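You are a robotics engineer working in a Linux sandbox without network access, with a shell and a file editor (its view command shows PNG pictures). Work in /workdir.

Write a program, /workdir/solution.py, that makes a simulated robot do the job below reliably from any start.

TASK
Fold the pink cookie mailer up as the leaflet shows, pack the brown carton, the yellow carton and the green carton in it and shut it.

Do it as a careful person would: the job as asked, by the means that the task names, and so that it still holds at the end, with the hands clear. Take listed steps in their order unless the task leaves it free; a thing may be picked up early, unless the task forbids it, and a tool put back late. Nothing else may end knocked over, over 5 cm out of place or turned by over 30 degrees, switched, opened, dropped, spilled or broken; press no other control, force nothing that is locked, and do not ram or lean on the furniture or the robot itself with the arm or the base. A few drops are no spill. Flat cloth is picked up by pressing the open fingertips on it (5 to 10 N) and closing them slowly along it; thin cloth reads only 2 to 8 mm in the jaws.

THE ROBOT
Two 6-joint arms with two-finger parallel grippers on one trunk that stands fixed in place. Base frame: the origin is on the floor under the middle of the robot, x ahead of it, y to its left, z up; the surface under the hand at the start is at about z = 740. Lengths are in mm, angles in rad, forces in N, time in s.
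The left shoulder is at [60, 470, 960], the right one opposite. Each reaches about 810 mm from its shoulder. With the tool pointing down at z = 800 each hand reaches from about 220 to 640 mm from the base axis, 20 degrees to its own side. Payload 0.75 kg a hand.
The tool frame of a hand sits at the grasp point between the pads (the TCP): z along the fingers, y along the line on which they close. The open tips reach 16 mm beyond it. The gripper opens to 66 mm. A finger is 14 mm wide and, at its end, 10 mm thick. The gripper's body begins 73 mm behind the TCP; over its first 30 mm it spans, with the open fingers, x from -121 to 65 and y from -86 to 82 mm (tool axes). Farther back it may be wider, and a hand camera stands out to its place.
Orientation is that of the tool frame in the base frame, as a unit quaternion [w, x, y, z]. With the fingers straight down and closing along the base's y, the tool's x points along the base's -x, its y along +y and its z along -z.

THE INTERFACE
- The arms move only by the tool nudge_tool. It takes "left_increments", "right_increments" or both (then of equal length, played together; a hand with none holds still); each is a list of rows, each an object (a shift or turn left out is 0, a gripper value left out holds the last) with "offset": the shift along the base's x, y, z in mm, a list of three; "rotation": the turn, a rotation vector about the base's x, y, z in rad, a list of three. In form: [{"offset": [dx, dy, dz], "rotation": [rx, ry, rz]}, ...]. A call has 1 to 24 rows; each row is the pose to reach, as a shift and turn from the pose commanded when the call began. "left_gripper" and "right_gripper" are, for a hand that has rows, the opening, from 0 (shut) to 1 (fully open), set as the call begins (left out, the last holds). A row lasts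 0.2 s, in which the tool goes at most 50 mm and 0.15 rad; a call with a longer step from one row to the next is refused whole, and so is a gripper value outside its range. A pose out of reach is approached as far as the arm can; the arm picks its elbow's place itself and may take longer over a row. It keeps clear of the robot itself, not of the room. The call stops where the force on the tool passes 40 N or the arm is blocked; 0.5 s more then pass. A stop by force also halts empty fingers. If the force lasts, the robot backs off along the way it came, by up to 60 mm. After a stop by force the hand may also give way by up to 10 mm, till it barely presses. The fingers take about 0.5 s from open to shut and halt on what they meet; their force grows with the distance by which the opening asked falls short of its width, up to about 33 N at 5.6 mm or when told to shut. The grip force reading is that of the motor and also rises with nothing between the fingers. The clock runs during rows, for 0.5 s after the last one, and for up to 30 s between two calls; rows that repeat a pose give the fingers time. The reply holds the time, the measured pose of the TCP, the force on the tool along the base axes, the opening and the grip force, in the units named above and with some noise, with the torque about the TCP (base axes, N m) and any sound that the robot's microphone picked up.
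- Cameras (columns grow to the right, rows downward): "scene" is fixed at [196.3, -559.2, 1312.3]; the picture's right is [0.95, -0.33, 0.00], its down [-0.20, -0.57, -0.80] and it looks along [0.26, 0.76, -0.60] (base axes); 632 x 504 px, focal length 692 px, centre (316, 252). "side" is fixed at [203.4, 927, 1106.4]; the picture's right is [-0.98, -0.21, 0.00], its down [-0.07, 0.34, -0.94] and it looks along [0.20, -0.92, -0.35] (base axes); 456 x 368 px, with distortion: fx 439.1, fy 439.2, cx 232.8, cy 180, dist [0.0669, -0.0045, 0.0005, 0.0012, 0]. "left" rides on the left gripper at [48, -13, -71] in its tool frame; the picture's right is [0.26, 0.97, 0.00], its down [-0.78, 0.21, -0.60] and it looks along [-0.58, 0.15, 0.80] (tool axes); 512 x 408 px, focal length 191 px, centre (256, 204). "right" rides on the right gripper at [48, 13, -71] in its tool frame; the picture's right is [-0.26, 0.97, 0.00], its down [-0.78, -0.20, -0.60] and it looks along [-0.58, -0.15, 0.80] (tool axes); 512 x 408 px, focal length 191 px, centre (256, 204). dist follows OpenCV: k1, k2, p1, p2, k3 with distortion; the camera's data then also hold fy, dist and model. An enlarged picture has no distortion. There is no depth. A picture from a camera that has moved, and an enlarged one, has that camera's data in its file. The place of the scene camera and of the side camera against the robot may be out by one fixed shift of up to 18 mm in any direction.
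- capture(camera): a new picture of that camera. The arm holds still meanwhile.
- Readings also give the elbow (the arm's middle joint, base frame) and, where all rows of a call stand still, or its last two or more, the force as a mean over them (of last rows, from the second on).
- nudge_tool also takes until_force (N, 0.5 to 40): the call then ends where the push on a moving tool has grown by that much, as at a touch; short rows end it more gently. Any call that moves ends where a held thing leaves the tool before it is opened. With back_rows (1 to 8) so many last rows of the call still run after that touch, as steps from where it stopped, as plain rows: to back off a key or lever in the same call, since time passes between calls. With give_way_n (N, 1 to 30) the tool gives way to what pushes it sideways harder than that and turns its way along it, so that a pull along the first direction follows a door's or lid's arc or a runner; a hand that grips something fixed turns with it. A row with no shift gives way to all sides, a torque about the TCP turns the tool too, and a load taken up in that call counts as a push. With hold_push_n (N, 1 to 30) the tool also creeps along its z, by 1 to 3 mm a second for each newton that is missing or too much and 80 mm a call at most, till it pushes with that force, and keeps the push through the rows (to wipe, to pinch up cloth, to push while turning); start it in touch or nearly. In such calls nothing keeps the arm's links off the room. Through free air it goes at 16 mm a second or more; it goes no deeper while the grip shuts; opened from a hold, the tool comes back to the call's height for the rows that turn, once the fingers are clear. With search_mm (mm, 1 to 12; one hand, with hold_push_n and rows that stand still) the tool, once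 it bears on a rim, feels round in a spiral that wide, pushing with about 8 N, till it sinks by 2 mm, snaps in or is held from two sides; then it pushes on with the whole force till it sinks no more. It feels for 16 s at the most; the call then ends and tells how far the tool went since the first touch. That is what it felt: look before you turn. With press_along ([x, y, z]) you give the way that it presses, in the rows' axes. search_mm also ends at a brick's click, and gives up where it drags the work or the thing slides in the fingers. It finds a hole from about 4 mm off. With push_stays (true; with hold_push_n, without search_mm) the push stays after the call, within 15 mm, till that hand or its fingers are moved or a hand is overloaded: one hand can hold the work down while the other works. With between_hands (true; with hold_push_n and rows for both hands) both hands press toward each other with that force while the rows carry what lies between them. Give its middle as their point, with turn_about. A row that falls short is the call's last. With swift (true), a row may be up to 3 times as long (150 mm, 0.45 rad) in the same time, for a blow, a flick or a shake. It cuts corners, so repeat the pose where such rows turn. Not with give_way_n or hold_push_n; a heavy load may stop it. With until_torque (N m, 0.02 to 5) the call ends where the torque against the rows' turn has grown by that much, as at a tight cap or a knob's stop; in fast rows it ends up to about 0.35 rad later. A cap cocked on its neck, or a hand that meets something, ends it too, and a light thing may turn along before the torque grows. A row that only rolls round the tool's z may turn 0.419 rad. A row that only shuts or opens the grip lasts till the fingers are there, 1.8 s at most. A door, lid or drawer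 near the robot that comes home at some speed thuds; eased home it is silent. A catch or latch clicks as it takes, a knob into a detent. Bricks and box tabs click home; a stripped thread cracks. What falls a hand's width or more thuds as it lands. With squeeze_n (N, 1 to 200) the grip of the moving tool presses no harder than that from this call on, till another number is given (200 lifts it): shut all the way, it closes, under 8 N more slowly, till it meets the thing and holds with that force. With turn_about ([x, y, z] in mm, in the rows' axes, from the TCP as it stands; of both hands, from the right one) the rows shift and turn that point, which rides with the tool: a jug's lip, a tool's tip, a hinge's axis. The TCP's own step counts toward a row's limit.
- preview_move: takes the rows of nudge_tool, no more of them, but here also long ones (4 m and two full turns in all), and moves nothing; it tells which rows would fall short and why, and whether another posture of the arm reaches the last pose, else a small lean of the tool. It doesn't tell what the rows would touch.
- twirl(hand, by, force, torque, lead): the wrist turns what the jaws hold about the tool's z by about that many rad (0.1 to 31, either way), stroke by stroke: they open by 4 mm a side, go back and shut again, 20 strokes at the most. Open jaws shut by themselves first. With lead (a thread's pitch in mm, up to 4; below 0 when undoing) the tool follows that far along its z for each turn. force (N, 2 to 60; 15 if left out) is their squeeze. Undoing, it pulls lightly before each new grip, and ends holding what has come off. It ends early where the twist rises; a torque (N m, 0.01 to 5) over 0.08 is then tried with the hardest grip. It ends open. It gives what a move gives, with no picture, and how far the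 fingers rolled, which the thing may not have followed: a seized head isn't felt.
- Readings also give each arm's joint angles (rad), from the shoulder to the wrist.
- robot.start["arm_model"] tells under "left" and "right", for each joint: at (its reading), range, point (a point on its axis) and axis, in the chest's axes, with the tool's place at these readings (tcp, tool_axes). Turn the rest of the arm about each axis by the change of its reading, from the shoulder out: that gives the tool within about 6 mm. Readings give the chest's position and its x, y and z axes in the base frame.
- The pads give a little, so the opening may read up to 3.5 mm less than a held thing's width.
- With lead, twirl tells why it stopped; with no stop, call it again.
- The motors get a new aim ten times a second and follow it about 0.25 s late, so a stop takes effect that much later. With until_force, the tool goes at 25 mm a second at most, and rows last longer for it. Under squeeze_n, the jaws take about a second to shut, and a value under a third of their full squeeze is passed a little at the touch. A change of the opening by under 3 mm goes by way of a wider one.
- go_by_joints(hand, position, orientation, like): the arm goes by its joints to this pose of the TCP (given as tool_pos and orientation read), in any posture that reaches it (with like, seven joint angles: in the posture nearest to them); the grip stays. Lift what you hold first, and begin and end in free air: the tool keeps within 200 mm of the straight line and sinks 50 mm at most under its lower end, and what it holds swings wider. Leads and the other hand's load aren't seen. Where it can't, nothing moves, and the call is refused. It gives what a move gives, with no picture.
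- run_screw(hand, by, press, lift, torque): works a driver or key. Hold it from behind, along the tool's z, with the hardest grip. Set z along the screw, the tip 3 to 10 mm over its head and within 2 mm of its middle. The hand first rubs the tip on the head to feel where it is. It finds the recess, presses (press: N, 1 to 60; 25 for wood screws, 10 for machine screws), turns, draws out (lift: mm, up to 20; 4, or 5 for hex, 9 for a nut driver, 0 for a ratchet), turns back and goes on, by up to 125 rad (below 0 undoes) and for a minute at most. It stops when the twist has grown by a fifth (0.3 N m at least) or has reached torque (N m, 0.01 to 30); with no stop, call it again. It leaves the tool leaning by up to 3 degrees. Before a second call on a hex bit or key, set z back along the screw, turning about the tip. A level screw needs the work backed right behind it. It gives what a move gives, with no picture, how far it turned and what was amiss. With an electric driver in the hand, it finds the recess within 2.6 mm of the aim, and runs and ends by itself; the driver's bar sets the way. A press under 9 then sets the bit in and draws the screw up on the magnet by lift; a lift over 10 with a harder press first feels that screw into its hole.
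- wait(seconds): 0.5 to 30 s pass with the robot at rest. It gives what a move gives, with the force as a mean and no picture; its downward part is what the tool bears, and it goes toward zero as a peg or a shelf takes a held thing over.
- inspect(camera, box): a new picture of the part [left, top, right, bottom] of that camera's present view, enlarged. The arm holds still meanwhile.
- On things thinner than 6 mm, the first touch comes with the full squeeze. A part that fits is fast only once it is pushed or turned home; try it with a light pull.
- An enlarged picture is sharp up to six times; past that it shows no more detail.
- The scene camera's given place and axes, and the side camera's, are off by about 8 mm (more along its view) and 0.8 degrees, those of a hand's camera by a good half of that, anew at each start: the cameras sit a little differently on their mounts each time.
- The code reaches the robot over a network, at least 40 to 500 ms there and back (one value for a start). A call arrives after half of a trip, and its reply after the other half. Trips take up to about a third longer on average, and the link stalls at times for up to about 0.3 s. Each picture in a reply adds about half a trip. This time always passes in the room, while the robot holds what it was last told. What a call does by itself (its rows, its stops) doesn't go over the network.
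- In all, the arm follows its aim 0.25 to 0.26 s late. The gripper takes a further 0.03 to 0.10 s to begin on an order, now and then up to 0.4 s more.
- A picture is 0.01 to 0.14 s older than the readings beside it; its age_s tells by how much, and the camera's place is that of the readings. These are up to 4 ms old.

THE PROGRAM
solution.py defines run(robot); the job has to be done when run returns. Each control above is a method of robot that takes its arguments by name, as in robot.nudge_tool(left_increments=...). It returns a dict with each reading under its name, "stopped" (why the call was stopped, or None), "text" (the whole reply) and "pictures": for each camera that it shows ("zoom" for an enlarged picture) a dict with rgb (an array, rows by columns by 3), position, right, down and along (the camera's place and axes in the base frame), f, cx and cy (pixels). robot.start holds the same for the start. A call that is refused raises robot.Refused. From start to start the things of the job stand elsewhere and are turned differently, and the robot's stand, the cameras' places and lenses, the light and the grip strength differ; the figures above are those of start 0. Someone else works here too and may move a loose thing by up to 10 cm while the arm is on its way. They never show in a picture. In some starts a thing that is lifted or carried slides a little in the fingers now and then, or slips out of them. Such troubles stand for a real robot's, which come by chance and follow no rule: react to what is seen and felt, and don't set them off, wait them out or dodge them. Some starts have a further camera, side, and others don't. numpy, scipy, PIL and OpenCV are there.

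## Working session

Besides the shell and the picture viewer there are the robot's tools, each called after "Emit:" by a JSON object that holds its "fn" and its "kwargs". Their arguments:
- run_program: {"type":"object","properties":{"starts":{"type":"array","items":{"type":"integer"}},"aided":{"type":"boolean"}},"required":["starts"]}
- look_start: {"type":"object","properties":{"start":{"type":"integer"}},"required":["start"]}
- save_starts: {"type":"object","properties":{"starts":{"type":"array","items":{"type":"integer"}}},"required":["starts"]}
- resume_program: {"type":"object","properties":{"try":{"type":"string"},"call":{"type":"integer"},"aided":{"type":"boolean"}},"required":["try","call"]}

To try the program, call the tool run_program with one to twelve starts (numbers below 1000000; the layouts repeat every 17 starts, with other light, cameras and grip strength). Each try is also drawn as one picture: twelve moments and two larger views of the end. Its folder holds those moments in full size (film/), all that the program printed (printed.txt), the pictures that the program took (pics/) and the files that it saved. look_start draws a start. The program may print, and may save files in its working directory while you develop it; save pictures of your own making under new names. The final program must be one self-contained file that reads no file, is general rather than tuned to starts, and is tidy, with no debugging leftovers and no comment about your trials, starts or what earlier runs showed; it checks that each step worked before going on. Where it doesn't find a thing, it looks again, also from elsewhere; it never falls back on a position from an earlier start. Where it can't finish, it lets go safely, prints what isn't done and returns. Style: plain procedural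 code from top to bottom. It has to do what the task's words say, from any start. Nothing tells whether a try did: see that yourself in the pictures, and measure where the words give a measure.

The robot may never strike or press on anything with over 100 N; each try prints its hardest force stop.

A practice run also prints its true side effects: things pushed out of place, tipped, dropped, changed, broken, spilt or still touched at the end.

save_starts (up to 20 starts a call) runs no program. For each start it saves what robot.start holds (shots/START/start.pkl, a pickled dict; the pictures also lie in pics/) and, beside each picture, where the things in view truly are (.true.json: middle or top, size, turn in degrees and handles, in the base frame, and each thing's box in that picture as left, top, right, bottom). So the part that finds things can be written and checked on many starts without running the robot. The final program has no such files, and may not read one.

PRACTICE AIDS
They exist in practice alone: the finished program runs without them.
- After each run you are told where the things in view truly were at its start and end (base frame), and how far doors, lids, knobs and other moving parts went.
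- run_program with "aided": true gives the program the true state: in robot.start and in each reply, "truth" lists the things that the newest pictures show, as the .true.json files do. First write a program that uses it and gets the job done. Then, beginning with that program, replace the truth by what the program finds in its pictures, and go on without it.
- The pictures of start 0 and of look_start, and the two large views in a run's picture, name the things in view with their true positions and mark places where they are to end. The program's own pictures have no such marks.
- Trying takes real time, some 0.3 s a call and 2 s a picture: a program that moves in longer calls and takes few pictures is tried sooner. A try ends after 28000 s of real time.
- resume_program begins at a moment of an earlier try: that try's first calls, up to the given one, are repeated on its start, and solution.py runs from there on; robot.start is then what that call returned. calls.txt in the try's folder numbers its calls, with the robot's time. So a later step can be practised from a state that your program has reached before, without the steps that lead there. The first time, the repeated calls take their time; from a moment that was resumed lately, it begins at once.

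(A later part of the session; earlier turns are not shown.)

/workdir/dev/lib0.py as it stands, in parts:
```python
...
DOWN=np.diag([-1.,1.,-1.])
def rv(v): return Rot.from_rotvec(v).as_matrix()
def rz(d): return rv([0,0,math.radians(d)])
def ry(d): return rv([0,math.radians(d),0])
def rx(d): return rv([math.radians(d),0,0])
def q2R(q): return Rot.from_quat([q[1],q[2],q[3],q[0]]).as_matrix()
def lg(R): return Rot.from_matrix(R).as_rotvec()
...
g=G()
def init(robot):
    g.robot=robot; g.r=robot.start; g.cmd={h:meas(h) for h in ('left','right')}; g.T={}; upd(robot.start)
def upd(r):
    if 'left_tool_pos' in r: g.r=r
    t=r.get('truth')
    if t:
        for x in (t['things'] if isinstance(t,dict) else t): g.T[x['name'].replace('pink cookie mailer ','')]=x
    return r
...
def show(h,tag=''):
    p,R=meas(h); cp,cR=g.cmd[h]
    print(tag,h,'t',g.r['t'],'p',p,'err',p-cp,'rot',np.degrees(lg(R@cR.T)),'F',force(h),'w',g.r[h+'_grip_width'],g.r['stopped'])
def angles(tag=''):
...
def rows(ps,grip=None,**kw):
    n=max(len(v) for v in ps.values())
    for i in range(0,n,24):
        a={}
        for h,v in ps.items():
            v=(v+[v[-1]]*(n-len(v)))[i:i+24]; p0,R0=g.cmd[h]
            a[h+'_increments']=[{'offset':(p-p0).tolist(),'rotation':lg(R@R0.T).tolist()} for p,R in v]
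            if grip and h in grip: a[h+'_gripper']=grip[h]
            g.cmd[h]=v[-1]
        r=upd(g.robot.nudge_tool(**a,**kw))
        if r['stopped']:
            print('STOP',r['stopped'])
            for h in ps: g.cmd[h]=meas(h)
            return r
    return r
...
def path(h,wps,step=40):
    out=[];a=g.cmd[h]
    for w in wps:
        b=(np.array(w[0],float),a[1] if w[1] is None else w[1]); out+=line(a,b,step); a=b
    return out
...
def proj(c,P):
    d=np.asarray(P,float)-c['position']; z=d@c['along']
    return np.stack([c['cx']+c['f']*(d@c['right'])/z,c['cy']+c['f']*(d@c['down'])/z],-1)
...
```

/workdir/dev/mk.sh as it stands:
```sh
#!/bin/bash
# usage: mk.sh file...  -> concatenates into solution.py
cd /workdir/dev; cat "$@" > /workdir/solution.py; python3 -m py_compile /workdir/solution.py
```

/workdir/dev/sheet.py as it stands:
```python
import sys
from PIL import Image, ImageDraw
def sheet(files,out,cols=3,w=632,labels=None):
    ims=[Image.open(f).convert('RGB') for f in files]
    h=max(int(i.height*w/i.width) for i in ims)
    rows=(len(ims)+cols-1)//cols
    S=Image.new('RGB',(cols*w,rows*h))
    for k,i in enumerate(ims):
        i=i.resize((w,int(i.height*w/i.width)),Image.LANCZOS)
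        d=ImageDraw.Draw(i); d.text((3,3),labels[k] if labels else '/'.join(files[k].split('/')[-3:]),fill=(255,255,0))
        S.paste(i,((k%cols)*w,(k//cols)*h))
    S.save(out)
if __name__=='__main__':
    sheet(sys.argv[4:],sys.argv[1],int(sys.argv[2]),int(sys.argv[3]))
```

View /workdir/v/a.png

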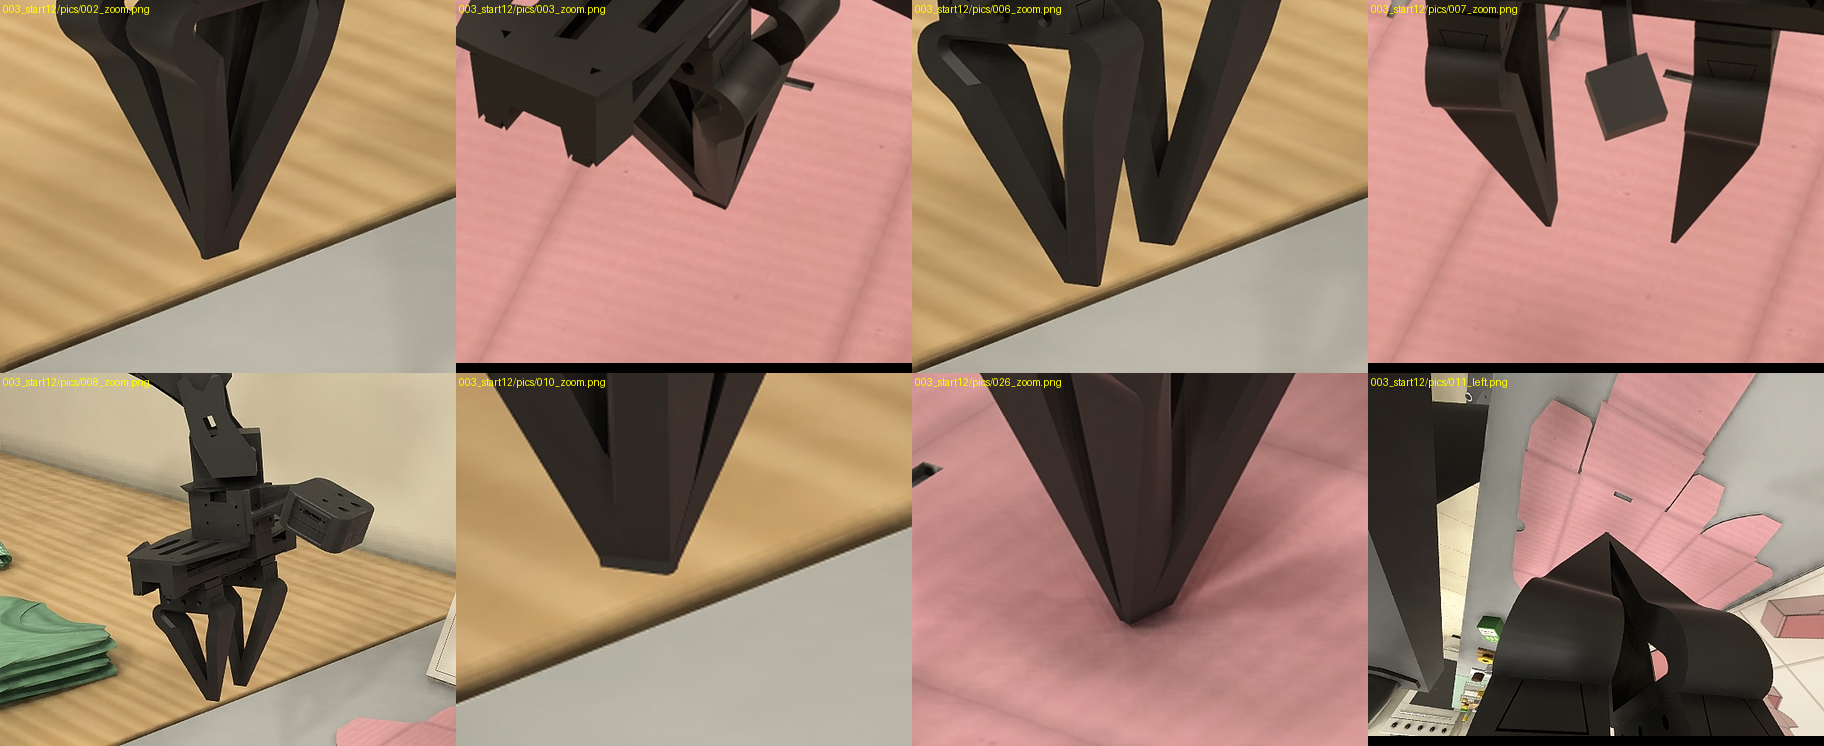

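```bash
cd /workdir; cat >> dev/lib0.py <<'E'
JI=[0,1,3,4,5,6]
def fk(h,q,jac=False):
    m=g.robot.start['arm_model'][h] if not hasattr(g,'am') else g.am[h]
    R=np.eye(3); t=np.array([0,0,960.]); ax=[];pt=[]
    for j,a in zip(JI,q):
        w=np.array(m['axis'][j]); w=w/np.linalg.norm(w); o=np.array(m['point'][j])
        ax.append(R@w); pt.append(R@o+t)
        Q=rv(w*(a-m['at'][j])); t=t+R@(o-Q@o); R=R@Q
    U,_,V=np.linalg.svd(np.array(m['tool_axes']).T)
    p=R@np.array(m['tcp'])+t; T=R@U@V
    if jac: return p,T,np.array([np.r_[np.cross(w,p-o),w] for w,o in zip(ax,pt)]).T
    return p,T
def ik(h,p,R,q):
    q=np.array(q,float)
    for _ in range(40):
        a,T,J=fk(h,q,True); e=np.r_[p-a,200*lg(R@T.T)]; J[3:]*=200
        if np.linalg.norm(e)<.01: break
        d=np.linalg.solve(J.T@J+np.eye(6)*10,J.T@e); q+=d*min(1,.4/np.abs(d).max())
    return q
def jq(h): return np.array(g.r[h+'_joint angles'])[JI]
E
cat > dev/e.py <<'E'
def run(robot):
    init(robot); log=[]; rng=np.random.default_rng(1); t0=time.time()
    log.append((dict(g.cmd),{k:v for k,v in g.r.items() if k!='pictures'}))
    for k in range(14):
        tg={h:(np.array([rng.uniform(300,450),s*rng.uniform(130,280),rng.uniform(880,920)]),rx(-s*rng.uniform(0,45))@ry(rng.uniform(-20,20))@rz(rng.uniform(-30,30))@DOWN) for h,s in (('left',1),('right',-1))}
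        for j in range(5):
            rows({h:path(h,[tg[h]],rng.choice([10,40])) for h in tg}); log.append((dict(g.cmd),{k:v for k,v in g.r.items() if k!='pictures'}))
            sc=[0,3,10,20,20][j]
            tg={h:(p+rng.normal(size=3)*sc*[1,1,.6],R) for h,(p,R) in tg.items()}
    print(time.time()-t0,g.r['t'])
    pickle.dump(log,open('log.pkl','wb'))
E
dev/mk.sh lib0.py e.py
```

```text
(no output)
```

Emit:
{"fn": "run_program", "kwargs": {"starts": [12,5]}}

```text
start 12: the program ran to its end; ended at 104 s after 70 calls; force stops 0; side effects: none; picture: runs/004_start12/film.png
truly, at the start (base frame, mm): pink cookie mailer middle [359.0, 110.0, 741.0], turned -81.0 degrees; brown carton middle [499.0, -126.0, 754.0], turned -180.0 degrees; pink cookie mailer inside top [363.0, 111.0, 743.0], turned -81.0 degrees; yellow carton middle [381.0, -163.0, 754.0], turned 39.0 degrees; green carton middle [273.0, -218.0, 754.0], turned 24.0 degrees; orange star disc middle [368.0, -436.0, 760.0], turned -90.0 degrees; blue clover disc middle [448.0, -436.0, 760.0], turned -90.0 degrees; pink cookie mailer right inner wall middle [386.0, -74.0, 741.0], turned to -0.0 degrees (shut 90.0, open 0.0); wooden disc rest middle [368.0, -436.0, 749.0], turned -90.0 degrees; yellow flower disc middle [288.0, -436.0, 760.0], turned -90.0 degrees; pink cookie mailer right wall top middle [382.0, -43.0, 741.0], turned to -0.0 degrees (shut 90.0, open 0.0); pink cookie mailer front wall middle [279.0, 99.0, 741.0], turned to 0.0 degrees (shut 90.0, open 0.0); red press knob middle [543.0, -436.0, 754.0], turned -90.0 degrees; pink cookie mailer left front ear middle [264.0, 210.0, 741.0], turned to -0.0 degrees (shut 90.0, open 0.0); pink cookie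 mailer right outer wall middle [377.0, -11.0, 741.0], turned to -0.0 degrees (shut 90.0, open 0.0); pink cookie mailer right front ear middle [297.0, -12.0, 741.0], turned to -0.0 degrees (shut 90.0, open 0.0)
truly, at the end (base frame, mm): pink cookie mailer middle [359.0, 110.0, 741.0], turned -81.0 degrees; brown carton middle [499.0, -126.0, 754.0], turned -180.0 degrees; pink cookie mailer inside top [363.0, 111.0, 743.0], turned -81.0 degrees; yellow carton middle [381.0, -163.0, 754.0], turned 39.0 degrees; green carton middle [273.0, -218.0, 754.0], turned 24.0 degrees; pink cookie mailer back wall middle [438.0, 122.0, 741.0], turned to -0.0 degrees (shut 90.0, open 0.0); pink cookie mailer left outer wall middle [340.0, 232.0, 741.0], turned to -0.0 degrees (shut 90.0, open 0.0); pink cookie mailer left back ear middle [420.0, 233.0, 741.0], turned to 0.0 degrees (shut 90.0, open 0.0); pink cookie mailer left wall top middle [336.0, 264.0, 741.0], turned to -0.0 degrees (shut 90.0, open 0.0); pink cookie mailer front wall middle [279.0, 99.0, 741.0], turned to 0.0 degrees (shut 90.0, open 0.0); pink cookie mailer left front ear middle [264.0, 210.0, 741.0], turned to -0.0 degrees (shut 90.0, open 0.0); pink cookie mailer lid middle [516.0, 134.0, 741.0], turned to -0.0 degrees (shut 90.0, open 0.0); pink cookie mailer left inner wall middle [331.0, 295.0, 741.0], turned to -0.0 degrees (shut 90.0, open 0.0); pink cookie mailer left lid wing middle [501.0, 236.0, 741.0], turned to 0.0 degrees (shut 90.0, open 0.0); pink cookie mailer right inner wall middle [386.0, -74.0, 741.0], turned to -0.0 degrees (shut 90.0, open 0.0); pink cookie mailer right back ear middle [454.0, 11.0, 741.0], turned to 0.0 degrees (shut 90.0, open 0.0)
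truly, parts that move: pink cookie mailer right inner wall turns from 90 (shut) to 0 (open) degrees: -0 at the start, -0 to -0 on the way, -0 at the end; pink cookie mailer right wall top turns from 90 (shut) to 0 (open) degrees: -0 at the start, -0 to -0 on the way, -0 at the end; pink cookie mailer front wall turns from 90 (shut) to 0 (open) degrees: 0 at the start, 0 to 0 on the way, 0 at the end; pink cookie mailer left front ear turns from 90 (shut) to 0 (open) degrees: -0 at the start, -0 to -0 on the way, -0 at the end; pink cookie mailer right outer wall turns from 90 (shut) to 0 (open) degrees: -0 at the start, -0 to -0 on the way, -0 at the end; pink cookie mailer right front ear turns from 90 (shut) to 0 (open) degrees: -0 at the start, -0 to -0 on the way, -0 at the end; pink cookie mailer left wall top turns from 90 (shut) to 0 (open) degrees: -0 at the start, -0 to -0 on the way, -0 at the end; pink cookie mailer left inner wall turns from 90 (shut) to 0 (open) degrees: -0 at the start, -0 to -0 on the way, -0 at the end
99.91325402259827 104.2

start 5: the program ran to its end; ended at 97 s after 70 calls; force stops 0; side effects: none; picture: runs/004_start5/film.png
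truly, at the start (base frame, mm): pink cookie mailer middle [363.0, 147.0, 741.0], turned -102.0 degrees; brown carton middle [431.0, -146.0, 754.0], turned -90.0 degrees; pink cookie mailer inside top [367.0, 147.0, 743.0], turned -102.0 degrees; yellow carton middle [532.0, -99.0, 754.0], turned -154.0 degrees; green carton middle [478.0, -259.0, 754.0], turned -8.0 degrees; pink cookie mailer right outer wall middle [337.0, 28.0, 741.0], turned to -0.0 degrees (shut 90.0, open 0.0); pink cookie mailer front wall middle [285.0, 165.0, 741.0], turned to 0.0 degrees (shut 90.0, open 0.0); pink cookie mailer right front ear middle [262.0, 55.0, 741.0], turned to -0.0 degrees (shut 90.0, open 0.0); pink cookie mailer back wall middle [442.0, 130.0, 741.0], turned to -0.0 degrees (shut 90.0, open 0.0); pink cookie mailer right wall top middle [330.0, -4.0, 741.0], turned to -0.0 degrees (shut 90.0, open 0.0); pink cookie mailer right back ear middle [416.0, 21.0, 741.0], turned to 0.0 degrees (shut 90.0, open 0.0); pink cookie mailer right inner wall middle [323.0, -35.0, 741.0], turned to -0.0 degrees (shut 90.0, open 0.0); pink cookie mailer left outer wall middle [389.0, 267.0, 741.0], turned to -0.0 degrees (shut 90.0, open 0.0); pink cookie mailer left front ear middle [310.0, 274.0, 741.0], turned to -0.0 degrees (shut 90.0, open 0.0); pink cookie mailer lid middle [519.0, 113.0, 741.0], turned to -0.0 degrees (shut 90.0, open 0.0); pink cookie mailer right lid wing middle [497.0, 12.0, 741.0], turned to 0.0 degrees (shut 90.0, open 0.0)
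truly, at the end (base frame, mm): pink cookie mailer middle [363.0, 147.0, 741.0], turned -102.0 degrees; brown carton middle [431.0, -146.0, 754.0], turned -90.0 degrees; pink cookie mailer inside top [367.0, 147.0, 743.0], turned -102.0 degrees; yellow carton middle [532.0, -99.0, 754.0], turned -154.0 degrees; green carton middle [478.0, -259.0, 754.0], turned -8.0 degrees; pink cookie mailer back wall middle [442.0, 130.0, 741.0], turned to -0.0 degrees (shut 90.0, open 0.0); pink cookie mailer front wall middle [285.0, 165.0, 741.0], turned to 0.0 degrees (shut 90.0, open 0.0); pink cookie mailer left outer wall middle [389.0, 267.0, 741.0], turned to -0.0 degrees (shut 90.0, open 0.0); pink cookie mailer left back ear middle [464.0, 240.0, 741.0], turned to 0.0 degrees (shut 90.0, open 0.0); pink cookie mailer left front ear middle [310.0, 274.0, 741.0], turned to -0.0 degrees (shut 90.0, open 0.0); pink cookie mailer left wall top middle [396.0, 299.0, 741.0], turned to -0.0 degrees (shut 90.0, open 0.0); pink cookie mailer right outer wall middle [337.0, 28.0, 741.0], turned to -0.0 degrees (shut 90.0, open 0.0); pink cookie mailer right back ear middle [416.0, 21.0, 741.0], turned to 0.0 degrees (shut 90.0, open 0.0); pink cookie mailer lid middle [519.0, 113.0, 741.0], turned to -0.0 degrees (shut 90.0, open 0.0); pink cookie mailer right front ear middle [262.0, 55.0, 741.0], turned to -0.0 degrees (shut 90.0, open 0.0); pink cookie mailer left inner wall middle [403.0, 329.0, 741.0], turned to -0.0 degrees (shut 90.0, open 0.0)
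truly, parts that move: pink cookie mailer right outer wall turns from 90 (shut) to 0 (open) degrees: -0 at the start, -0 to -0 on the way, -0 at the end; pink cookie mailer front wall turns from 90 (shut) to 0 (open) degrees: 0 at the start, 0 to 0 on the way, 0 at the end; pink cookie mailer right front ear turns from 90 (shut) to 0 (open) degrees: -0 at the start, -0 to -0 on the way, -0 at the end; pink cookie mailer back wall turns from 90 (shut) to 0 (open) degrees: -0 at the start, -0 to -0 on the way, -0 at the end; pink cookie mailer right wall top turns from 90 (shut) to 0 (open) degrees: -0 at the start, -0 to -0 on the way, -0 at the end; pink cookie mailer right back ear turns from 90 (shut) to 0 (open) degrees: 0 at the start, 0 to 0 on the way, 0 at the end; pink cookie mailer right inner wall turns from 90 (shut) to 0 (open) degrees: -0 at the start, -0 to -0 on the way, -0 at the end; pink cookie mailer left outer wall turns from 90 (shut) to 0 (open) degrees: -0 at the start, -0 to -0 on the way, -0 at the end
94.95178580284119 96.5
```

```bash
cd /workdir; cat > dev/an.py <<'E'
from lib0 import *
import sys,glob
np.set_printoptions(precision=1,linewidth=220)
for d in sorted(glob.glob('../runs/*/log.pkl'))[-2:]:
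    log=pickle.load(open(d,'rb')); g.am=log[0][1]['arm_model']; print(d)
    for h in ('left','right'):
        pq=None; E=[];FE=[];D=[]
        for i,(c,r) in enumerate(log):
            q=np.array(r[h+'_joint angles'])[JI]; p,R=fk(h,q)
            qm=ik(h,np.array(r[h+'_tool_pos']),q2R(r[h+'_orientation']),q)
            qc=ik(h,*c[h],q)
            FE.append(np.r_[p-r[h+'_tool_pos'],np.degrees(lg(R@q2R(r[h+'_orientation']).T))])
            if pq is not None:
                E.append((q-qc)*1000); D.append((qc-pq)*1000)
                if i<22 and h=='left' and '12' in d: print(i,np.round(D[-1]).astype(int),np.round(E[-1]).astype(int),np.array(r[h+'_contact_force']))
            pq=qc
        E=np.array(E);D=np.array(D);print(h,'fk err',np.std(FE,0),np.mean(FE,0))
        for j in range(6): print('  j',j,'pos %.1f+-%.1f neg %.1f+-%.1f'%(E[D[:,j]>40,j].mean(),E[D[:,j]>40,j].std(),E[D[:,j]<-40,j].mean(),E[D[:,j]<-40,j].std()))
E
cd dev; python3 an.py
```

```text
../runs/004_start12/log.pkl
1 [ -830   -76   988  1128  -901 -1720] [ -1 -20   7  11   5  -4] [-0.5 -1.3  1. ]
2 [0 0 0 0 0 0] [ -1 -20   9  11   5  -4] [-0.2 -0.6  1. ]
3 [ 3 -6 -3 -7  2 12] [ -3 -15  12  16   3  -9] [ 0.6 -0.3  0.1]
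4 [ -4 -15  16  -1   2  -2] [-3  1  7 14  4 -7] [ 3.2 -1.5 -1.7]
5 [-52  43 -33 -13  27 -35] [ -4 -21  22  17   6  -5] [-3.6 -0.1 -0.4]
6 [ 281 -272  172 -168 -253  778] [-4  2  3  6  9  3] [ 3.1 -0.3 -1.8]
7 [0 0 0 0 0 0] [-4  0  3  6  9  3] [ 2.6 -1.1 -1.4]
8 [ 14  12 -15  -5  -7  17] [ -6 -12  16   7   8   0] [-1.4  1.6 -1.4]
9 [-37   1   8  14  17 -45] [ -2 -13   8   4   1   1] [ 0.7 -0.2 -0.6]
10 [107  94 -44  71 -92   3] [ -4 -27  17   0   7   3] [-2.9  2.4  0.8]
11 [ 146  370 -707 -644  629  589] [ -7 -16  14   7  -4  -5] [-3.5  3.2 -1. ]
12 [0 0 0 0 0 0] [ -7 -16  14   7  -4  -5] [-3.1  2.1  0.2]
13 [ 0  2  2  1 -3 -2] [ -6 -18  13   6  -1  -4] [-1.7  1.7  1.1]
14 [ 67   8 -26  -4  -5  71] [ -8 -23  28   8   0 -10] [-2.7  2.8  0.2]
15 [ 44 -10  31   3 -34  34] [ -7 -13  11   5   1  -8] [ 1.8 -1.5  0.9]
16 [ -81 -246  488  456 -565 -385] [-1  6  8  9  2 -5] [ 4.2 -2.4 -0.7]
17 [0 0 0 0 0 0] [-1  6  8  9  1 -5] [ 3.5 -2.  -1.2]
18 [ -6  -4   7   7   1 -12] [ 1  7  8  7 -1 -4] [ 3.5 -3.3 -1. ]
19 [-43  46 -50   8  27 -41] [  4 -25  24   8  -8  -3] [-3.4  1.1  0.7]
20 [  69   44 -105 -102    5  166] [ -2 -17  19  11  -8  -8] [-3.3  2.9 -0.6]
21 [-282  -39  128  208  -84 -782] [  3  12   2  24   8 -14] [ 3.6 -1.9  0.5]
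left fk err [0.3 0.2 0.3 0.1 0.1 0.1] [-0.   0.  -0.1  0.   0.   0. ]
  j 0 pos -6.6+-4.0 neg -1.7+-3.1
  j 1 pos -20.5+-4.9 neg 2.3+-8.8
  j 2 pos 4.8+-3.1 neg 19.0+-4.1
  j 3 pos 11.5+-6.7 neg 11.0+-8.0
  j 4 pos -1.2+-7.4 neg 8.4+-5.5
  j 5 pos -5.7+-11.4 neg -5.5+-8.2
right fk err [0.2 0.2 0.3 0.1 0.1 0.1] [-0.1  0.   0.1  0.  -0.   0. ]
  j 0 pos -2.4+-4.0 neg 4.7+-2.7
  j 1 pos -14.3+-2.8 neg 14.8+-6.8
  j 2 pos -3.3+-2.1 neg 16.1+-4.8
  j 3 pos -11.8+-7.4 neg 0.5+-9.9
  j 4 pos -5.6+-4.8 neg 3.1+-5.0
  j 5 pos 4.2+-8.6 neg 10.6+-10.8
../runs/004_start5/log.pkl
left fk err [0.3 0.2 0.3 0.1 0.1 0.1] [-0.   0.  -0.1  0.   0.   0. ]
  j 0 pos -5.1+-4.0 neg -1.4+-3.6
  j 1 pos -24.7+-4.0 neg 0.9+-10.3
  j 2 pos -1.8+-2.8 neg 17.6+-2.7
  j 3 pos -3.4+-9.1 neg 4.9+-12.3
  j 4 pos 4.8+-4.6 neg 11.9+-5.6
  j 5 pos 3.6+-11.7 neg 9.0+-14.5
right fk err [0.4 0.2 0.3 0.1 0.1 0.1] [ 0. -0. -0.  0. -0.  0.]
  j 0 pos -5.3+-3.3 neg 1.3+-3.1
  j 1 pos -24.9+-2.7 neg 9.7+-4.7
  j 2 pos 4.5+-5.1 neg 23.3+-3.8
  j 3 pos -3.4+-4.9 neg 8.1+-9.6
  j 4 pos -7.3+-5.7 neg 4.1+-7.3
  j 5 pos -6.6+-9.7 neg 3.6+-8.7
```

```bash
cd /workdir; cat > dev/lib1.py <<'E'
import numpy as np, math, json, pickle, os, time
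from scipy.spatial.transform import Rotation as Rot
np.set_printoptions(precision=1, suppress=True, linewidth=200)
DOWN=np.diag([-1.,1.,-1.]); H2=('left','right')
def rv(v): return Rot.from_rotvec(v).as_matrix()
def rz(d): return rv([0,0,math.radians(d)])
def ry(d): return rv([0,math.radians(d),0])
def rx(d): return rv([math.radians(d),0,0])
def q2R(q): return Rot.from_quat([q[1],q[2],q[3],q[0]]).as_matrix()
def lg(R): return Rot.from_matrix(R).as_rotvec()
def V(*a): return np.array(a,float)
class G: pass
g=G()
JI=[0,1,3,4,5,6]
FR=V(3,11,7.5,3.5,4,2.5)*1e-3
def fk(h,q,jac=False):
    m=g.am[h]
    R=np.eye(3); t=V(0,0,960); ax=[];pt=[]
    for j,a in zip(JI,q):
        w=np.array(m['axis'][j]); w=w/np.linalg.norm(w); o=np.array(m['point'][j])
        ax.append(R@w); pt.append(R@o+t)
        Q=rv(w*(a-m['at'][j])); t=t+R@(o-Q@o); R=R@Q
    U,_,W=np.linalg.svd(np.array(m['tool_axes']).T)
    p=R@np.array(m['tcp'])+t; T=R@U@W
    if jac: return p,T,np.array([np.r_[np.cross(w,p-o),w] for w,o in zip(ax,pt)]).T
    return p,T
def ik(h,p,R,q):
    q=np.array(q,float)
    for _ in range(40):
        a,T,J=fk(h,q,True); e=np.r_[p-a,200*lg(R@T.T)]; J[3:]*=200
        if np.linalg.norm(e)<.02: break
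        d=np.linalg.solve(J.T@J+np.eye(6)*10,J.T@e); q+=d*min(1,.4/np.abs(d).max())
    return q
def meas(h): return np.array(g.r[h+'_tool_pos'],float),q2R(g.r[h+'_orientation'])
def jq(h): return ik(h,*meas(h),np.array(g.r[h+'_joint angles'])[JI])
def force(h): return np.array(g.r[h+'_contact_force'])
def init(robot):
    g.robot=robot; g.T={}; g.n=0
    if 'arm_model' in robot.start and robot.start['t']==0:
        upd(robot.start); g.am=robot.start['arm_model']; g.cams={k:{a:b for a,b in v.items() if a!='rgb'}|{'shape':v['rgb'].shape} for k,v in robot.start['pictures'].items()}
        g.cmd={h:meas(h) for h in H2}; g.aim=dict(g.cmd); g.q={h:jq(h) for h in H2}
        g.b={h:np.zeros(6) for h in H2}; g.s={h:np.zeros(6) for h in H2}; g.w={h:66. for h in H2}
        return False
    return True
def save(tag):
    d={k:v for k,v in g.__dict__.items() if k not in('robot','r')}
    pickle.dump(d,open('state_%s.pkl'%tag,'wb')); print('SAVED',tag,'call',g.n,'t',g.r['t'])
def load(path):
    g.__dict__.update(pickle.load(open(path,'rb'))); upd(g.robot.start); g.n0=g.n
def call(name,**kw):
    r=getattr(g.robot,name)(**kw); g.n+=1; return upd(r)
def upd(r):
    if 'left_tool_pos' in r: g.r=r
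    for x in r.get('truth') or []: g.T[x['name'].replace('pink cookie mailer ','')]=x|{'n':g.n}
    return r
def tip(h,side=0):
    p,R=meas(h); return p+R@V(0,side*g.r[h+'_grip_width']/2,15)
def tob(P): return g.B[1].T@(P-g.B[0])
def show(h,tag='',side=0):
    p,R=meas(h); cp,cR=g.aim[h]
    print(g.n,tag,h,'t',g.r['t'],'tip',tob(tip(h,side)),'err',g.B[1].T@(p-cp),'rot',np.degrees(lg(R@cR.T)),'F',g.B[1].T@force(h),'w',g.r[h+'_grip_width'],(g.r['stopped'] or '')[:90])
def short(k): return ''.join(w[0] for w in k.split()) if k!='lid' else k
def angles(tag=''):
    m=g.T['pink cookie mailer']
    print(g.n,tag,'ANG',' '.join('%s=%.0f%s'%(short(k),v['now'],'' if v['n']>=g.n-1 else '?') for k,v in sorted(g.T.items()) if 'now' in v and abs(v['now'])>.5),m['centre'],m['yaw'],m['tilt'])
def frame():
    m=g.T['pink cookie mailer']; g.B=(V(*m['centre'][:2],740),rz(m['yaw']+90))
def rows(ps,grip=None,free=True,**kw):
    """ps: hand -> list of aimed poses (as read)."""
    n=max(len(v) for v in ps.values()); C={}
    for h,v in ps.items():
        C[h]=[]; prev=g.cmd[h]; q=g.q[h]; s=g.s[h]
        for p,R in v+[v[-1]]*(n-len(v)):
            q2=ik(h,p,R,q); s=np.clip(s+(q2-q)/.002,-1,1); q=q2
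            C[h].append(fk(h,q+g.b[h]+FR*s))
        g.q[h]=q; g.s[h]=s; g.aim[h]=v[-1]
    for i in range(0,n,24):
        a={}
        for h,v in C.items():
            v=v[i:i+24]; p0,R0=g.cmd[h]
            a[h+'_increments']=[{'offset':(p-p0).tolist(),'rotation':lg(R@R0.T).tolist()} for p,R in v]
            if grip and h in grip: a[h+'_gripper']=grip[h]/66; g.w[h]=grip[h]
            g.cmd[h]=v[-1]
        r=call('nudge_tool',**a,**kw)
        if r['stopped']:
            print('STOP',r['stopped'])
            for h in ps: g.cmd[h]=g.aim[h]=meas(h); g.q[h]=jq(h); g.s[h]=np.zeros(6)
            return r
    for h in ps:
        if free is True or (free and h in free):
            q=jq(h); e=g.q[h]-q; g.b[h]+=.8*e; g.q[h]=q
    return r
def line(a,b,step=30,turn=.12):
    w=lg(b[1]@a[1].T); n=max(1,math.ceil(np.linalg.norm(b[0]-a[0])/step),math.ceil(np.linalg.norm(w)/turn))
    return [(a[0]+(b[0]-a[0])*k/n,rv(w*k/n)@a[1]) for k in range(1,n+1)]
def path(h,wps,step=30):
    out=[];a=g.aim[h]
    for b in wps: out+=line(a,b,step); a=b
    return out
def P(h,t,R,side=0,w=None):
    """TCP pose that puts a fingertip at t (box frame), R in the box frame"""
    R=g.B[1]@R; w=g.w[h] if w is None else w
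    return g.B[0]+g.B[1]@V(*t)-R@V(0,side*w/2,15),R
def go(h,wps,step=30,grip=None,**kw):
    if isinstance(wps,tuple): wps=[wps]
    return rows({h:path(h,wps,step)},None if grip is None else {h:grip},**kw)
def go2(l,r,step=30,grip=None,**kw):
    return rows({'left':path('left',l,step),'right':path('right',r,step)},grip,**kw)
def settle(h,tol=1.,n=3):
    for _ in range(n):
        if np.linalg.norm(meas(h)[0]-g.aim[h][0])<tol: break
        rows({h:[g.aim[h]]})
def proj(c,P):
    d=np.asarray(P,float)-c['position']; z=d@c['along']
    return np.stack([c['cx']+c['f']*(d@c['right'])/z,c['cy']+c['f']*(d@c['down'])/z],-1)
def zoom(cam,t,mm=100):
    X=g.B[0]+g.B[1]@V(*t)
    c=g.cams[cam]; q=proj(c,X); s=mm*c['f']/((X-c['position'])@c['along'])
    H,W=c['shape'][:2]
    b=[max(0,q[0]-s),max(0,q[1]-s*.8),min(W,q[0]+s),min(H,q[1]+s*.8)]
    return call('inspect',camera=cam,box=[int(x) for x in b])
def look(tag='',t=(0,0,30),mm=230,cam='scene'):
    zoom(cam,t,mm); angles(tag)
def touch(h,depth=25,press=4,inc=3):
    """lower in steps till the reading stops following"""
    p,R=g.aim[h]
    for k in range(int(depth/inc)):
        p=p-V(0,0,inc); go(h,(p,R),free=False)
        if meas(h)[0][2]-p[2]>press: return True
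    return False
E
cat > dev/e.py <<'E'
def run(robot):
    init(robot); frame()
    RH=rx(25)@DOWN; RL=rx(-45)@DOWN
    go2([P('left',(-25,235,60),RL,-1)],[P('right',(0,-20,60),RH,w=0)],grip={'right':0}); show('left','',-1); show('right')
    go2([P('left',(-25,235,14),RL,-1)],[P('right',(0,-20,14),RH)]); show('left','',-1); show('right')
    for h in H2: settle(h); show(h,'settled',-1)
    touch('right',press=6); show('right','hold')
    touch('left',press=2.5); show('left','touch',-1)
    save('a')
    look('',(-25,215,10),60)
    z=tob(g.aim['left'][0]+g.aim['left'][1]@V(0,-33,15))[2]
    for v in (220,210,200,190):
        go('left',P('left',(-25,v,z),RL,-1),step=5,free=False); show('left',v,-1); look('',(-25,215,10),60)
    save('b')
    for a in (30,60,90):
        arc=[P('left',(-25,93+100*math.cos(math.radians(b)),100*math.sin(math.radians(b))),RL,-1) for b in range(a-20,a+1,10)]
        go('left',arc,step=10,free=False); show('left',a,-1); look('',(0,130,50),130)
    go('left',P('left',(-25,220,110),RL,-1)); look('released',(0,130,50),130)
    save('c')
E
dev/mk.sh lib1.py e.py
cat > dev/sh.sh <<'E'
#!/bin/bash
# sheet of the pictures of the newest (or given) run: sh.sh cols width [run] [pattern]
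cd /workdir; d=${3:-$(ls -d runs/*/ | tail -1)}; python3 dev/sheet.py v/a.png ${1:-4} ${2:-400} $(ls $d/pics/*${4:-}*.png | grep -v '/000_' | tail -${5:-24})
E
chmod +x dev/sh.sh
```

```text
(no output)
```

Emit:
{"fn": "run_program", "kwargs": {"starts": [12], "aided": true}}

```text
start 12: the program ran to its end; ended at 23 s after 22 calls; force stops 9, the hardest at 63 N; side effects: none; picture: runs/005_start12/film.png
truly, at the start (base frame, mm): pink cookie mailer middle [359.0, 110.0, 741.0], turned -81.0 degrees; brown carton middle [499.0, -126.0, 754.0], turned -180.0 degrees; pink cookie mailer inside top [363.0, 111.0, 743.0], turned -81.0 degrees; yellow carton middle [381.0, -163.0, 754.0], turned 39.0 degrees; green carton middle [273.0, -218.0, 754.0], turned 24.0 degrees; orange star disc middle [368.0, -436.0, 760.0], turned -90.0 degrees; blue clover disc middle [448.0, -436.0, 760.0], turned -90.0 degrees; pink cookie mailer right inner wall middle [386.0, -74.0, 741.0], turned to -0.0 degrees (shut 90.0, open 0.0); wooden disc rest middle [368.0, -436.0, 749.0], turned -90.0 degrees; yellow flower disc middle [288.0, -436.0, 760.0], turned -90.0 degrees; pink cookie mailer right wall top middle [382.0, -43.0, 741.0], turned to -0.0 degrees (shut 90.0, open 0.0); pink cookie mailer front wall middle [279.0, 99.0, 741.0], turned to 0.0 degrees (shut 90.0, open 0.0); red press knob middle [543.0, -436.0, 754.0], turned -90.0 degrees; pink cookie mailer left front ear middle [264.0, 210.0, 741.0], turned to -0.0 degrees (shut 90.0, open 0.0); pink cookie mailer right outer wall middle [377.0, -11.0, 741.0], turned to -0.0 degrees (shut 90.0, open 0.0); pink cookie mailer right front ear middle [297.0, -12.0, 741.0], turned to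 -0.0 degrees (shut 90.0, open 0.0)
truly, at the end (base frame, mm): pink cookie mailer middle [359.0, 110.0, 741.0], turned -81.0 degrees; brown carton middle [499.0, -126.0, 754.0], turned -180.0 degrees; pink cookie mailer inside top [363.0, 111.0, 743.0], turned -81.0 degrees; yellow carton middle [381.0, -163.0, 754.0], turned 39.0 degrees; green carton middle [273.0, -218.0, 754.0], turned 24.0 degrees; pink cookie mailer front wall middle [279.0, 99.0, 741.0], turned to 0.0 degrees (shut 90.0, open 0.0); pink cookie mailer back wall middle [438.0, 122.0, 741.0], turned to -0.0 degrees (shut 90.0, open 0.0); pink cookie mailer right outer wall middle [377.0, -11.0, 741.0], turned to -0.0 degrees (shut 90.0, open 0.0); pink cookie mailer left inner wall middle [331.0, 295.0, 741.0], turned to -0.0 degrees (shut 90.0, open 0.0); pink cookie mailer right front ear middle [297.0, -12.0, 741.0], turned to -0.0 degrees (shut 90.0, open 0.0); pink cookie mailer right back ear middle [454.0, 11.0, 741.0], turned to 0.0 degrees (shut 90.0, open 0.0); pink cookie mailer right wall top middle [382.0, -43.0, 741.0], turned to -0.0 degrees (shut 90.0, open 0.0); pink cookie mailer left wall top middle [336.0, 264.0, 741.0], turned to -0.0 degrees (shut 90.0, open 0.0); pink cookie mailer right inner wall middle [386.0, -74.0, 741.0], turned to -0.0 degrees (shut 90.0, open 0.0); pink cookie mailer left outer wall middle [340.0, 232.0, 741.0], turned to -0.0 degrees (shut 90.0, open 0.0); pink cookie mailer lid middle [516.0, 134.0, 741.0], turned to -0.0 degrees (shut 90.0, open 0.0)
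truly, parts that move: pink cookie mailer right inner wall turns from 90 (shut) to 0 (open) degrees: -0 at the start, -0 to -0 on the way, -0 at the end; pink cookie mailer right wall top turns from 90 (shut) to 0 (open) degrees: -0 at the start, -0 to -0 on the way, -0 at the end; pink cookie mailer front wall turns from 90 (shut) to 0 (open) degrees: 0 at the start, 0 to 0 on the way, 0 at the end; pink cookie mailer left front ear turns from 90 (shut) to 0 (open) degrees: -0 at the start, -0 to -0 on the way, -0 at the end; pink cookie mailer right outer wall turns from 90 (shut) to 0 (open) degrees: -0 at the start, -0 to -0 on the way, -0 at the end; pink cookie mailer right front ear turns from 90 (shut) to 0 (open) degrees: -0 at the start, -0 to -0 on the way, -0 at the end; pink cookie mailer left inner wall turns from 90 (shut) to 0 (open) degrees: -0 at the start, -0 to -0 on the way, -0 at the end; pink cookie mailer back wall turns from 90 (shut) to 0 (open) degrees: -0 at the start, -0 to -0 on the way, -0 at the end
readings
8  ANG  [359.0, 110.0, 741.0] -81.0 0
STOP stopped in row 3 (left hand): the force on the tool passed its limit at 63 N (the readings are from after the stop); the commanded pose is now the measured one
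9 210 left t 11.9 tip [-23.4 234.8  57.1] err [0. 0. 0.] rot [0. 0. 0.] F [ 0.1 -1.2  2. ] w 65.6 stopped in row 3 (left hand): the force on the tool passed its limit at 63 N (the readings
10  ANG  [359.0, 110.0, 741.0] -81.0 0
STOP stopped in row 3 (left hand): the force on the tool passed its limit at 51 N (the readings are from after the stop); the commanded pose is now the measured one
11 200 left t 13.8 tip [-22.4 235.6  55.9] err [0. 0. 0.] rot [0. 0. 0.] F [-3.7  3.8 12.9] w 64.9 stopped in row 3 (left hand): the force on the tool passed its limit at 51 N (the readings
12  ANG  [359.0, 110.0, 741.0] -81.0 0
STOP stopped in row 3 (left hand): the force on the tool passed its limit at 59 N (the readings are from after the stop); the commanded pose is now the measured one
13 190 left t 15.6 tip [-21.4 234.9  55.5] err [0. 0. 0.] rot [0. 0. 0.] F [-1.2  1.9  9.1] w 65.0 stopped in row 3 (left hand): the force on the tool passed its limit at 59 N (the readings
14  ANG  [359.0, 110.0, 741.0] -81.0 0
SAVED b call 14 t 15.6
STOP stopped in row 2 (left hand): the force on the tool passed its limit at 63 N (the readings are from after the stop); the commanded pose is now the measured one
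15 30 left t 17.3 tip [-20.9 235.2  55.7] err [0. 0. 0.] rot [0. 0. 0.] F [-0.4 -0.7  7.4] w 64.9 stopped in row 2 (left hand): the force on the tool passed its limit at 63 N (the readings
16  ANG  [359.0, 110.0, 741.0] -81.0 0
STOP stopped in row 3 (left hand): the force on the tool passed its limit at 47 N (the readings are from after the stop); the commanded pose is now the measured one
17 60 left t 19.2 tip [-20.5 234.4  55.3] err [0. 0. 0.] rot [0. 0. 0.] F [-1.6  2.7  9.2] w 65.1 stopped in row 3 (left hand): the force on the tool passed its limit at 47 N (the readings
18  ANG  [359.0, 110.0, 741.0] -81.0 0
STOP stopped in row 3 (left hand): the force on the tool passed its limit at 47 N (the readings are from after the stop); the commanded pose is now the measured one
19 90 left t 21.0 tip [-18.6 232.8  54.5] err [0. 0. 0.] rot [0. 0. 0.] F [-0.9  0.8  4.4] w 65.5 stopped in row 3 (left hand): the force on the tool passed its limit at 47 N (the readings
20  ANG  [359.0, 110.0, 741.0] -81.0 0
22 released ANG  [359.0, 110.0, 741.0] -81.0 0
SAVED c call 22 t 22.8
```

```bash
cd /workdir; dev/sh.sh 4 400
```

```text
(no output)
```

View /workdir/v/a.png

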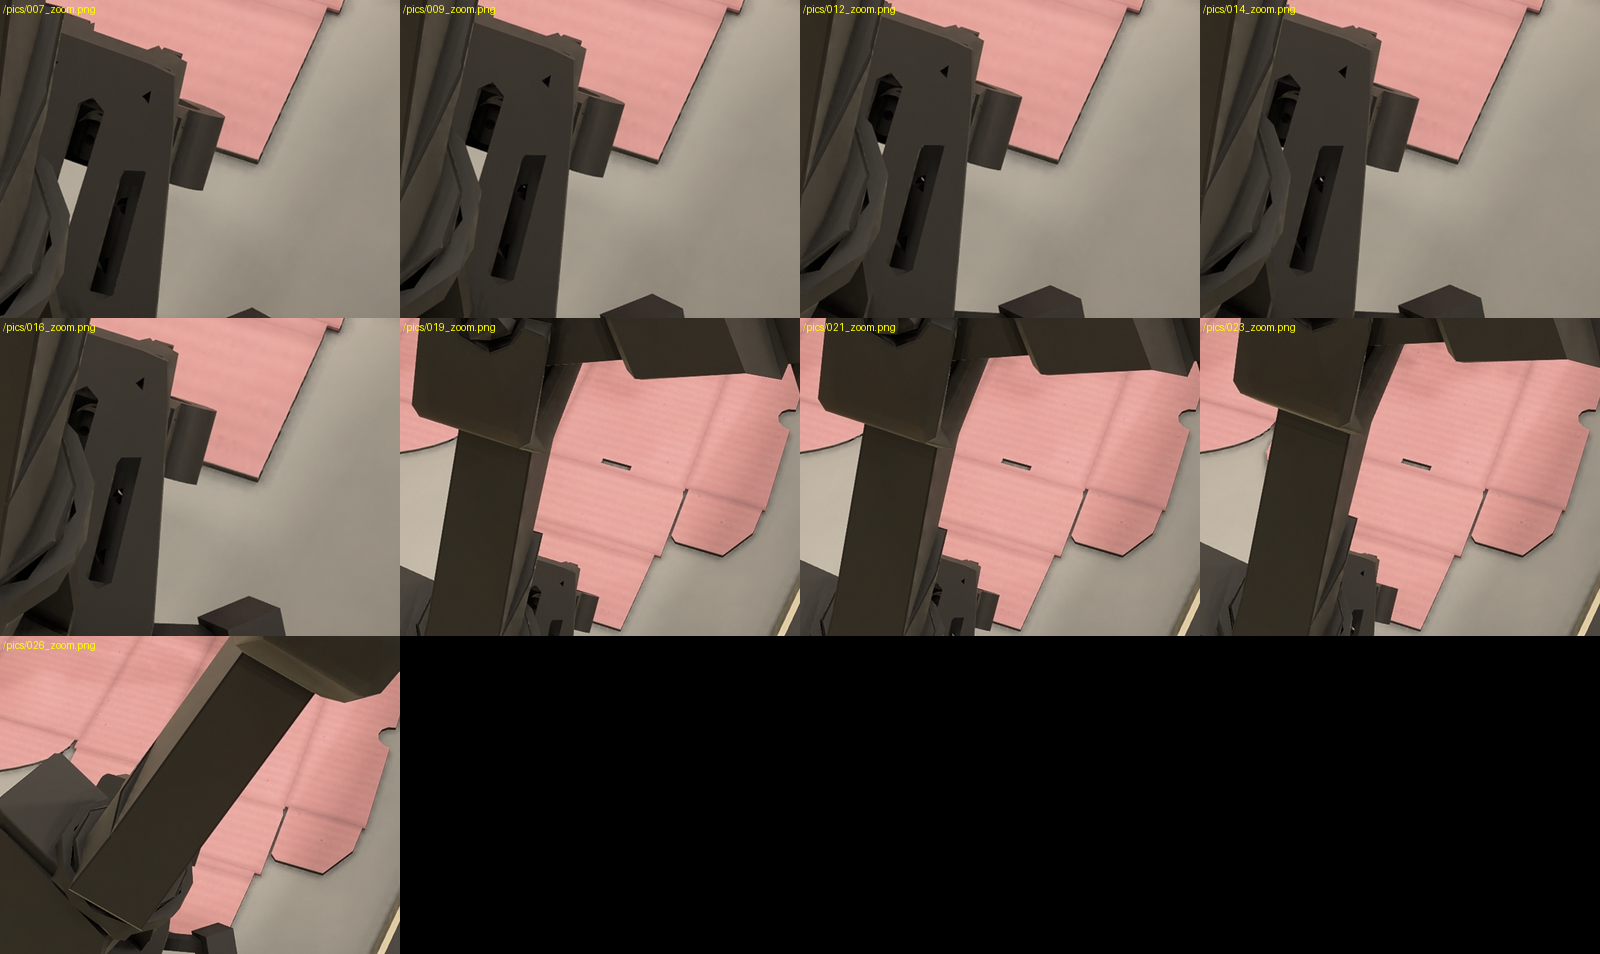

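```bash
cd /workdir; sed -i "s/print('STOP',r\['stopped'\])/print('STOP',r['stopped'])\n            if 'until_force' not in kw and not getattr(g,'tolerate',0): raise SystemError(r['stopped'])/" dev/lib1.py
cat >> dev/lib1.py <<'E'
def cap(cam): return call('capture',camera=cam)
def run(robot):
    try: main(robot)
    except SystemError as e:
        print('ABORT',e); [show(h) for h in H2]; look('abort')
E
cat > dev/e.py <<'E'
def main(robot):
    init(robot); frame()
    RH=rx(25)@DOWN; RL=rx(-45)@DOWN
    go2([P('left',(-25,235,60),RL,1)],[P('right',(0,-20,60),RH,w=0)],grip={'right':0}); show('left','',1); show('right')
    go2([P('left',(-25,235,18),RL,1)],[P('right',(0,-20,18),RH)]); show('left','',1); show('right')
    for h in H2: settle(h); show(h,'settled',1)
    touch('right',press=6); show('right','hold')
    touch('left',press=2.5); show('left','touch',1)
    save('a')
    z=tob(g.aim['left'][0]+g.aim['left'][1]@V(0,33,15))[2]
    for v in (220,210,200,190):
        go('left',P('left',(-25,v,z),RL,1),step=5,free=False); show('left',v,1); cap('left'); angles()
    save('b')
    for a in (30,60,90):
        arc=[P('left',(-25,93+100*math.cos(math.radians(b)),100*math.sin(math.radians(b))),RL,1) for b in range(a-20,a+1,10)]
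        go('left',arc,step=10,free=False); show('left',a,1); look('',(0,130,50),130)
    go('left',P('left',(-25,220,110),RL,1)); look('released',(0,130,50),130)
    save('c')
E
dev/mk.sh lib1.py e.py
```

```text
(no output)
```

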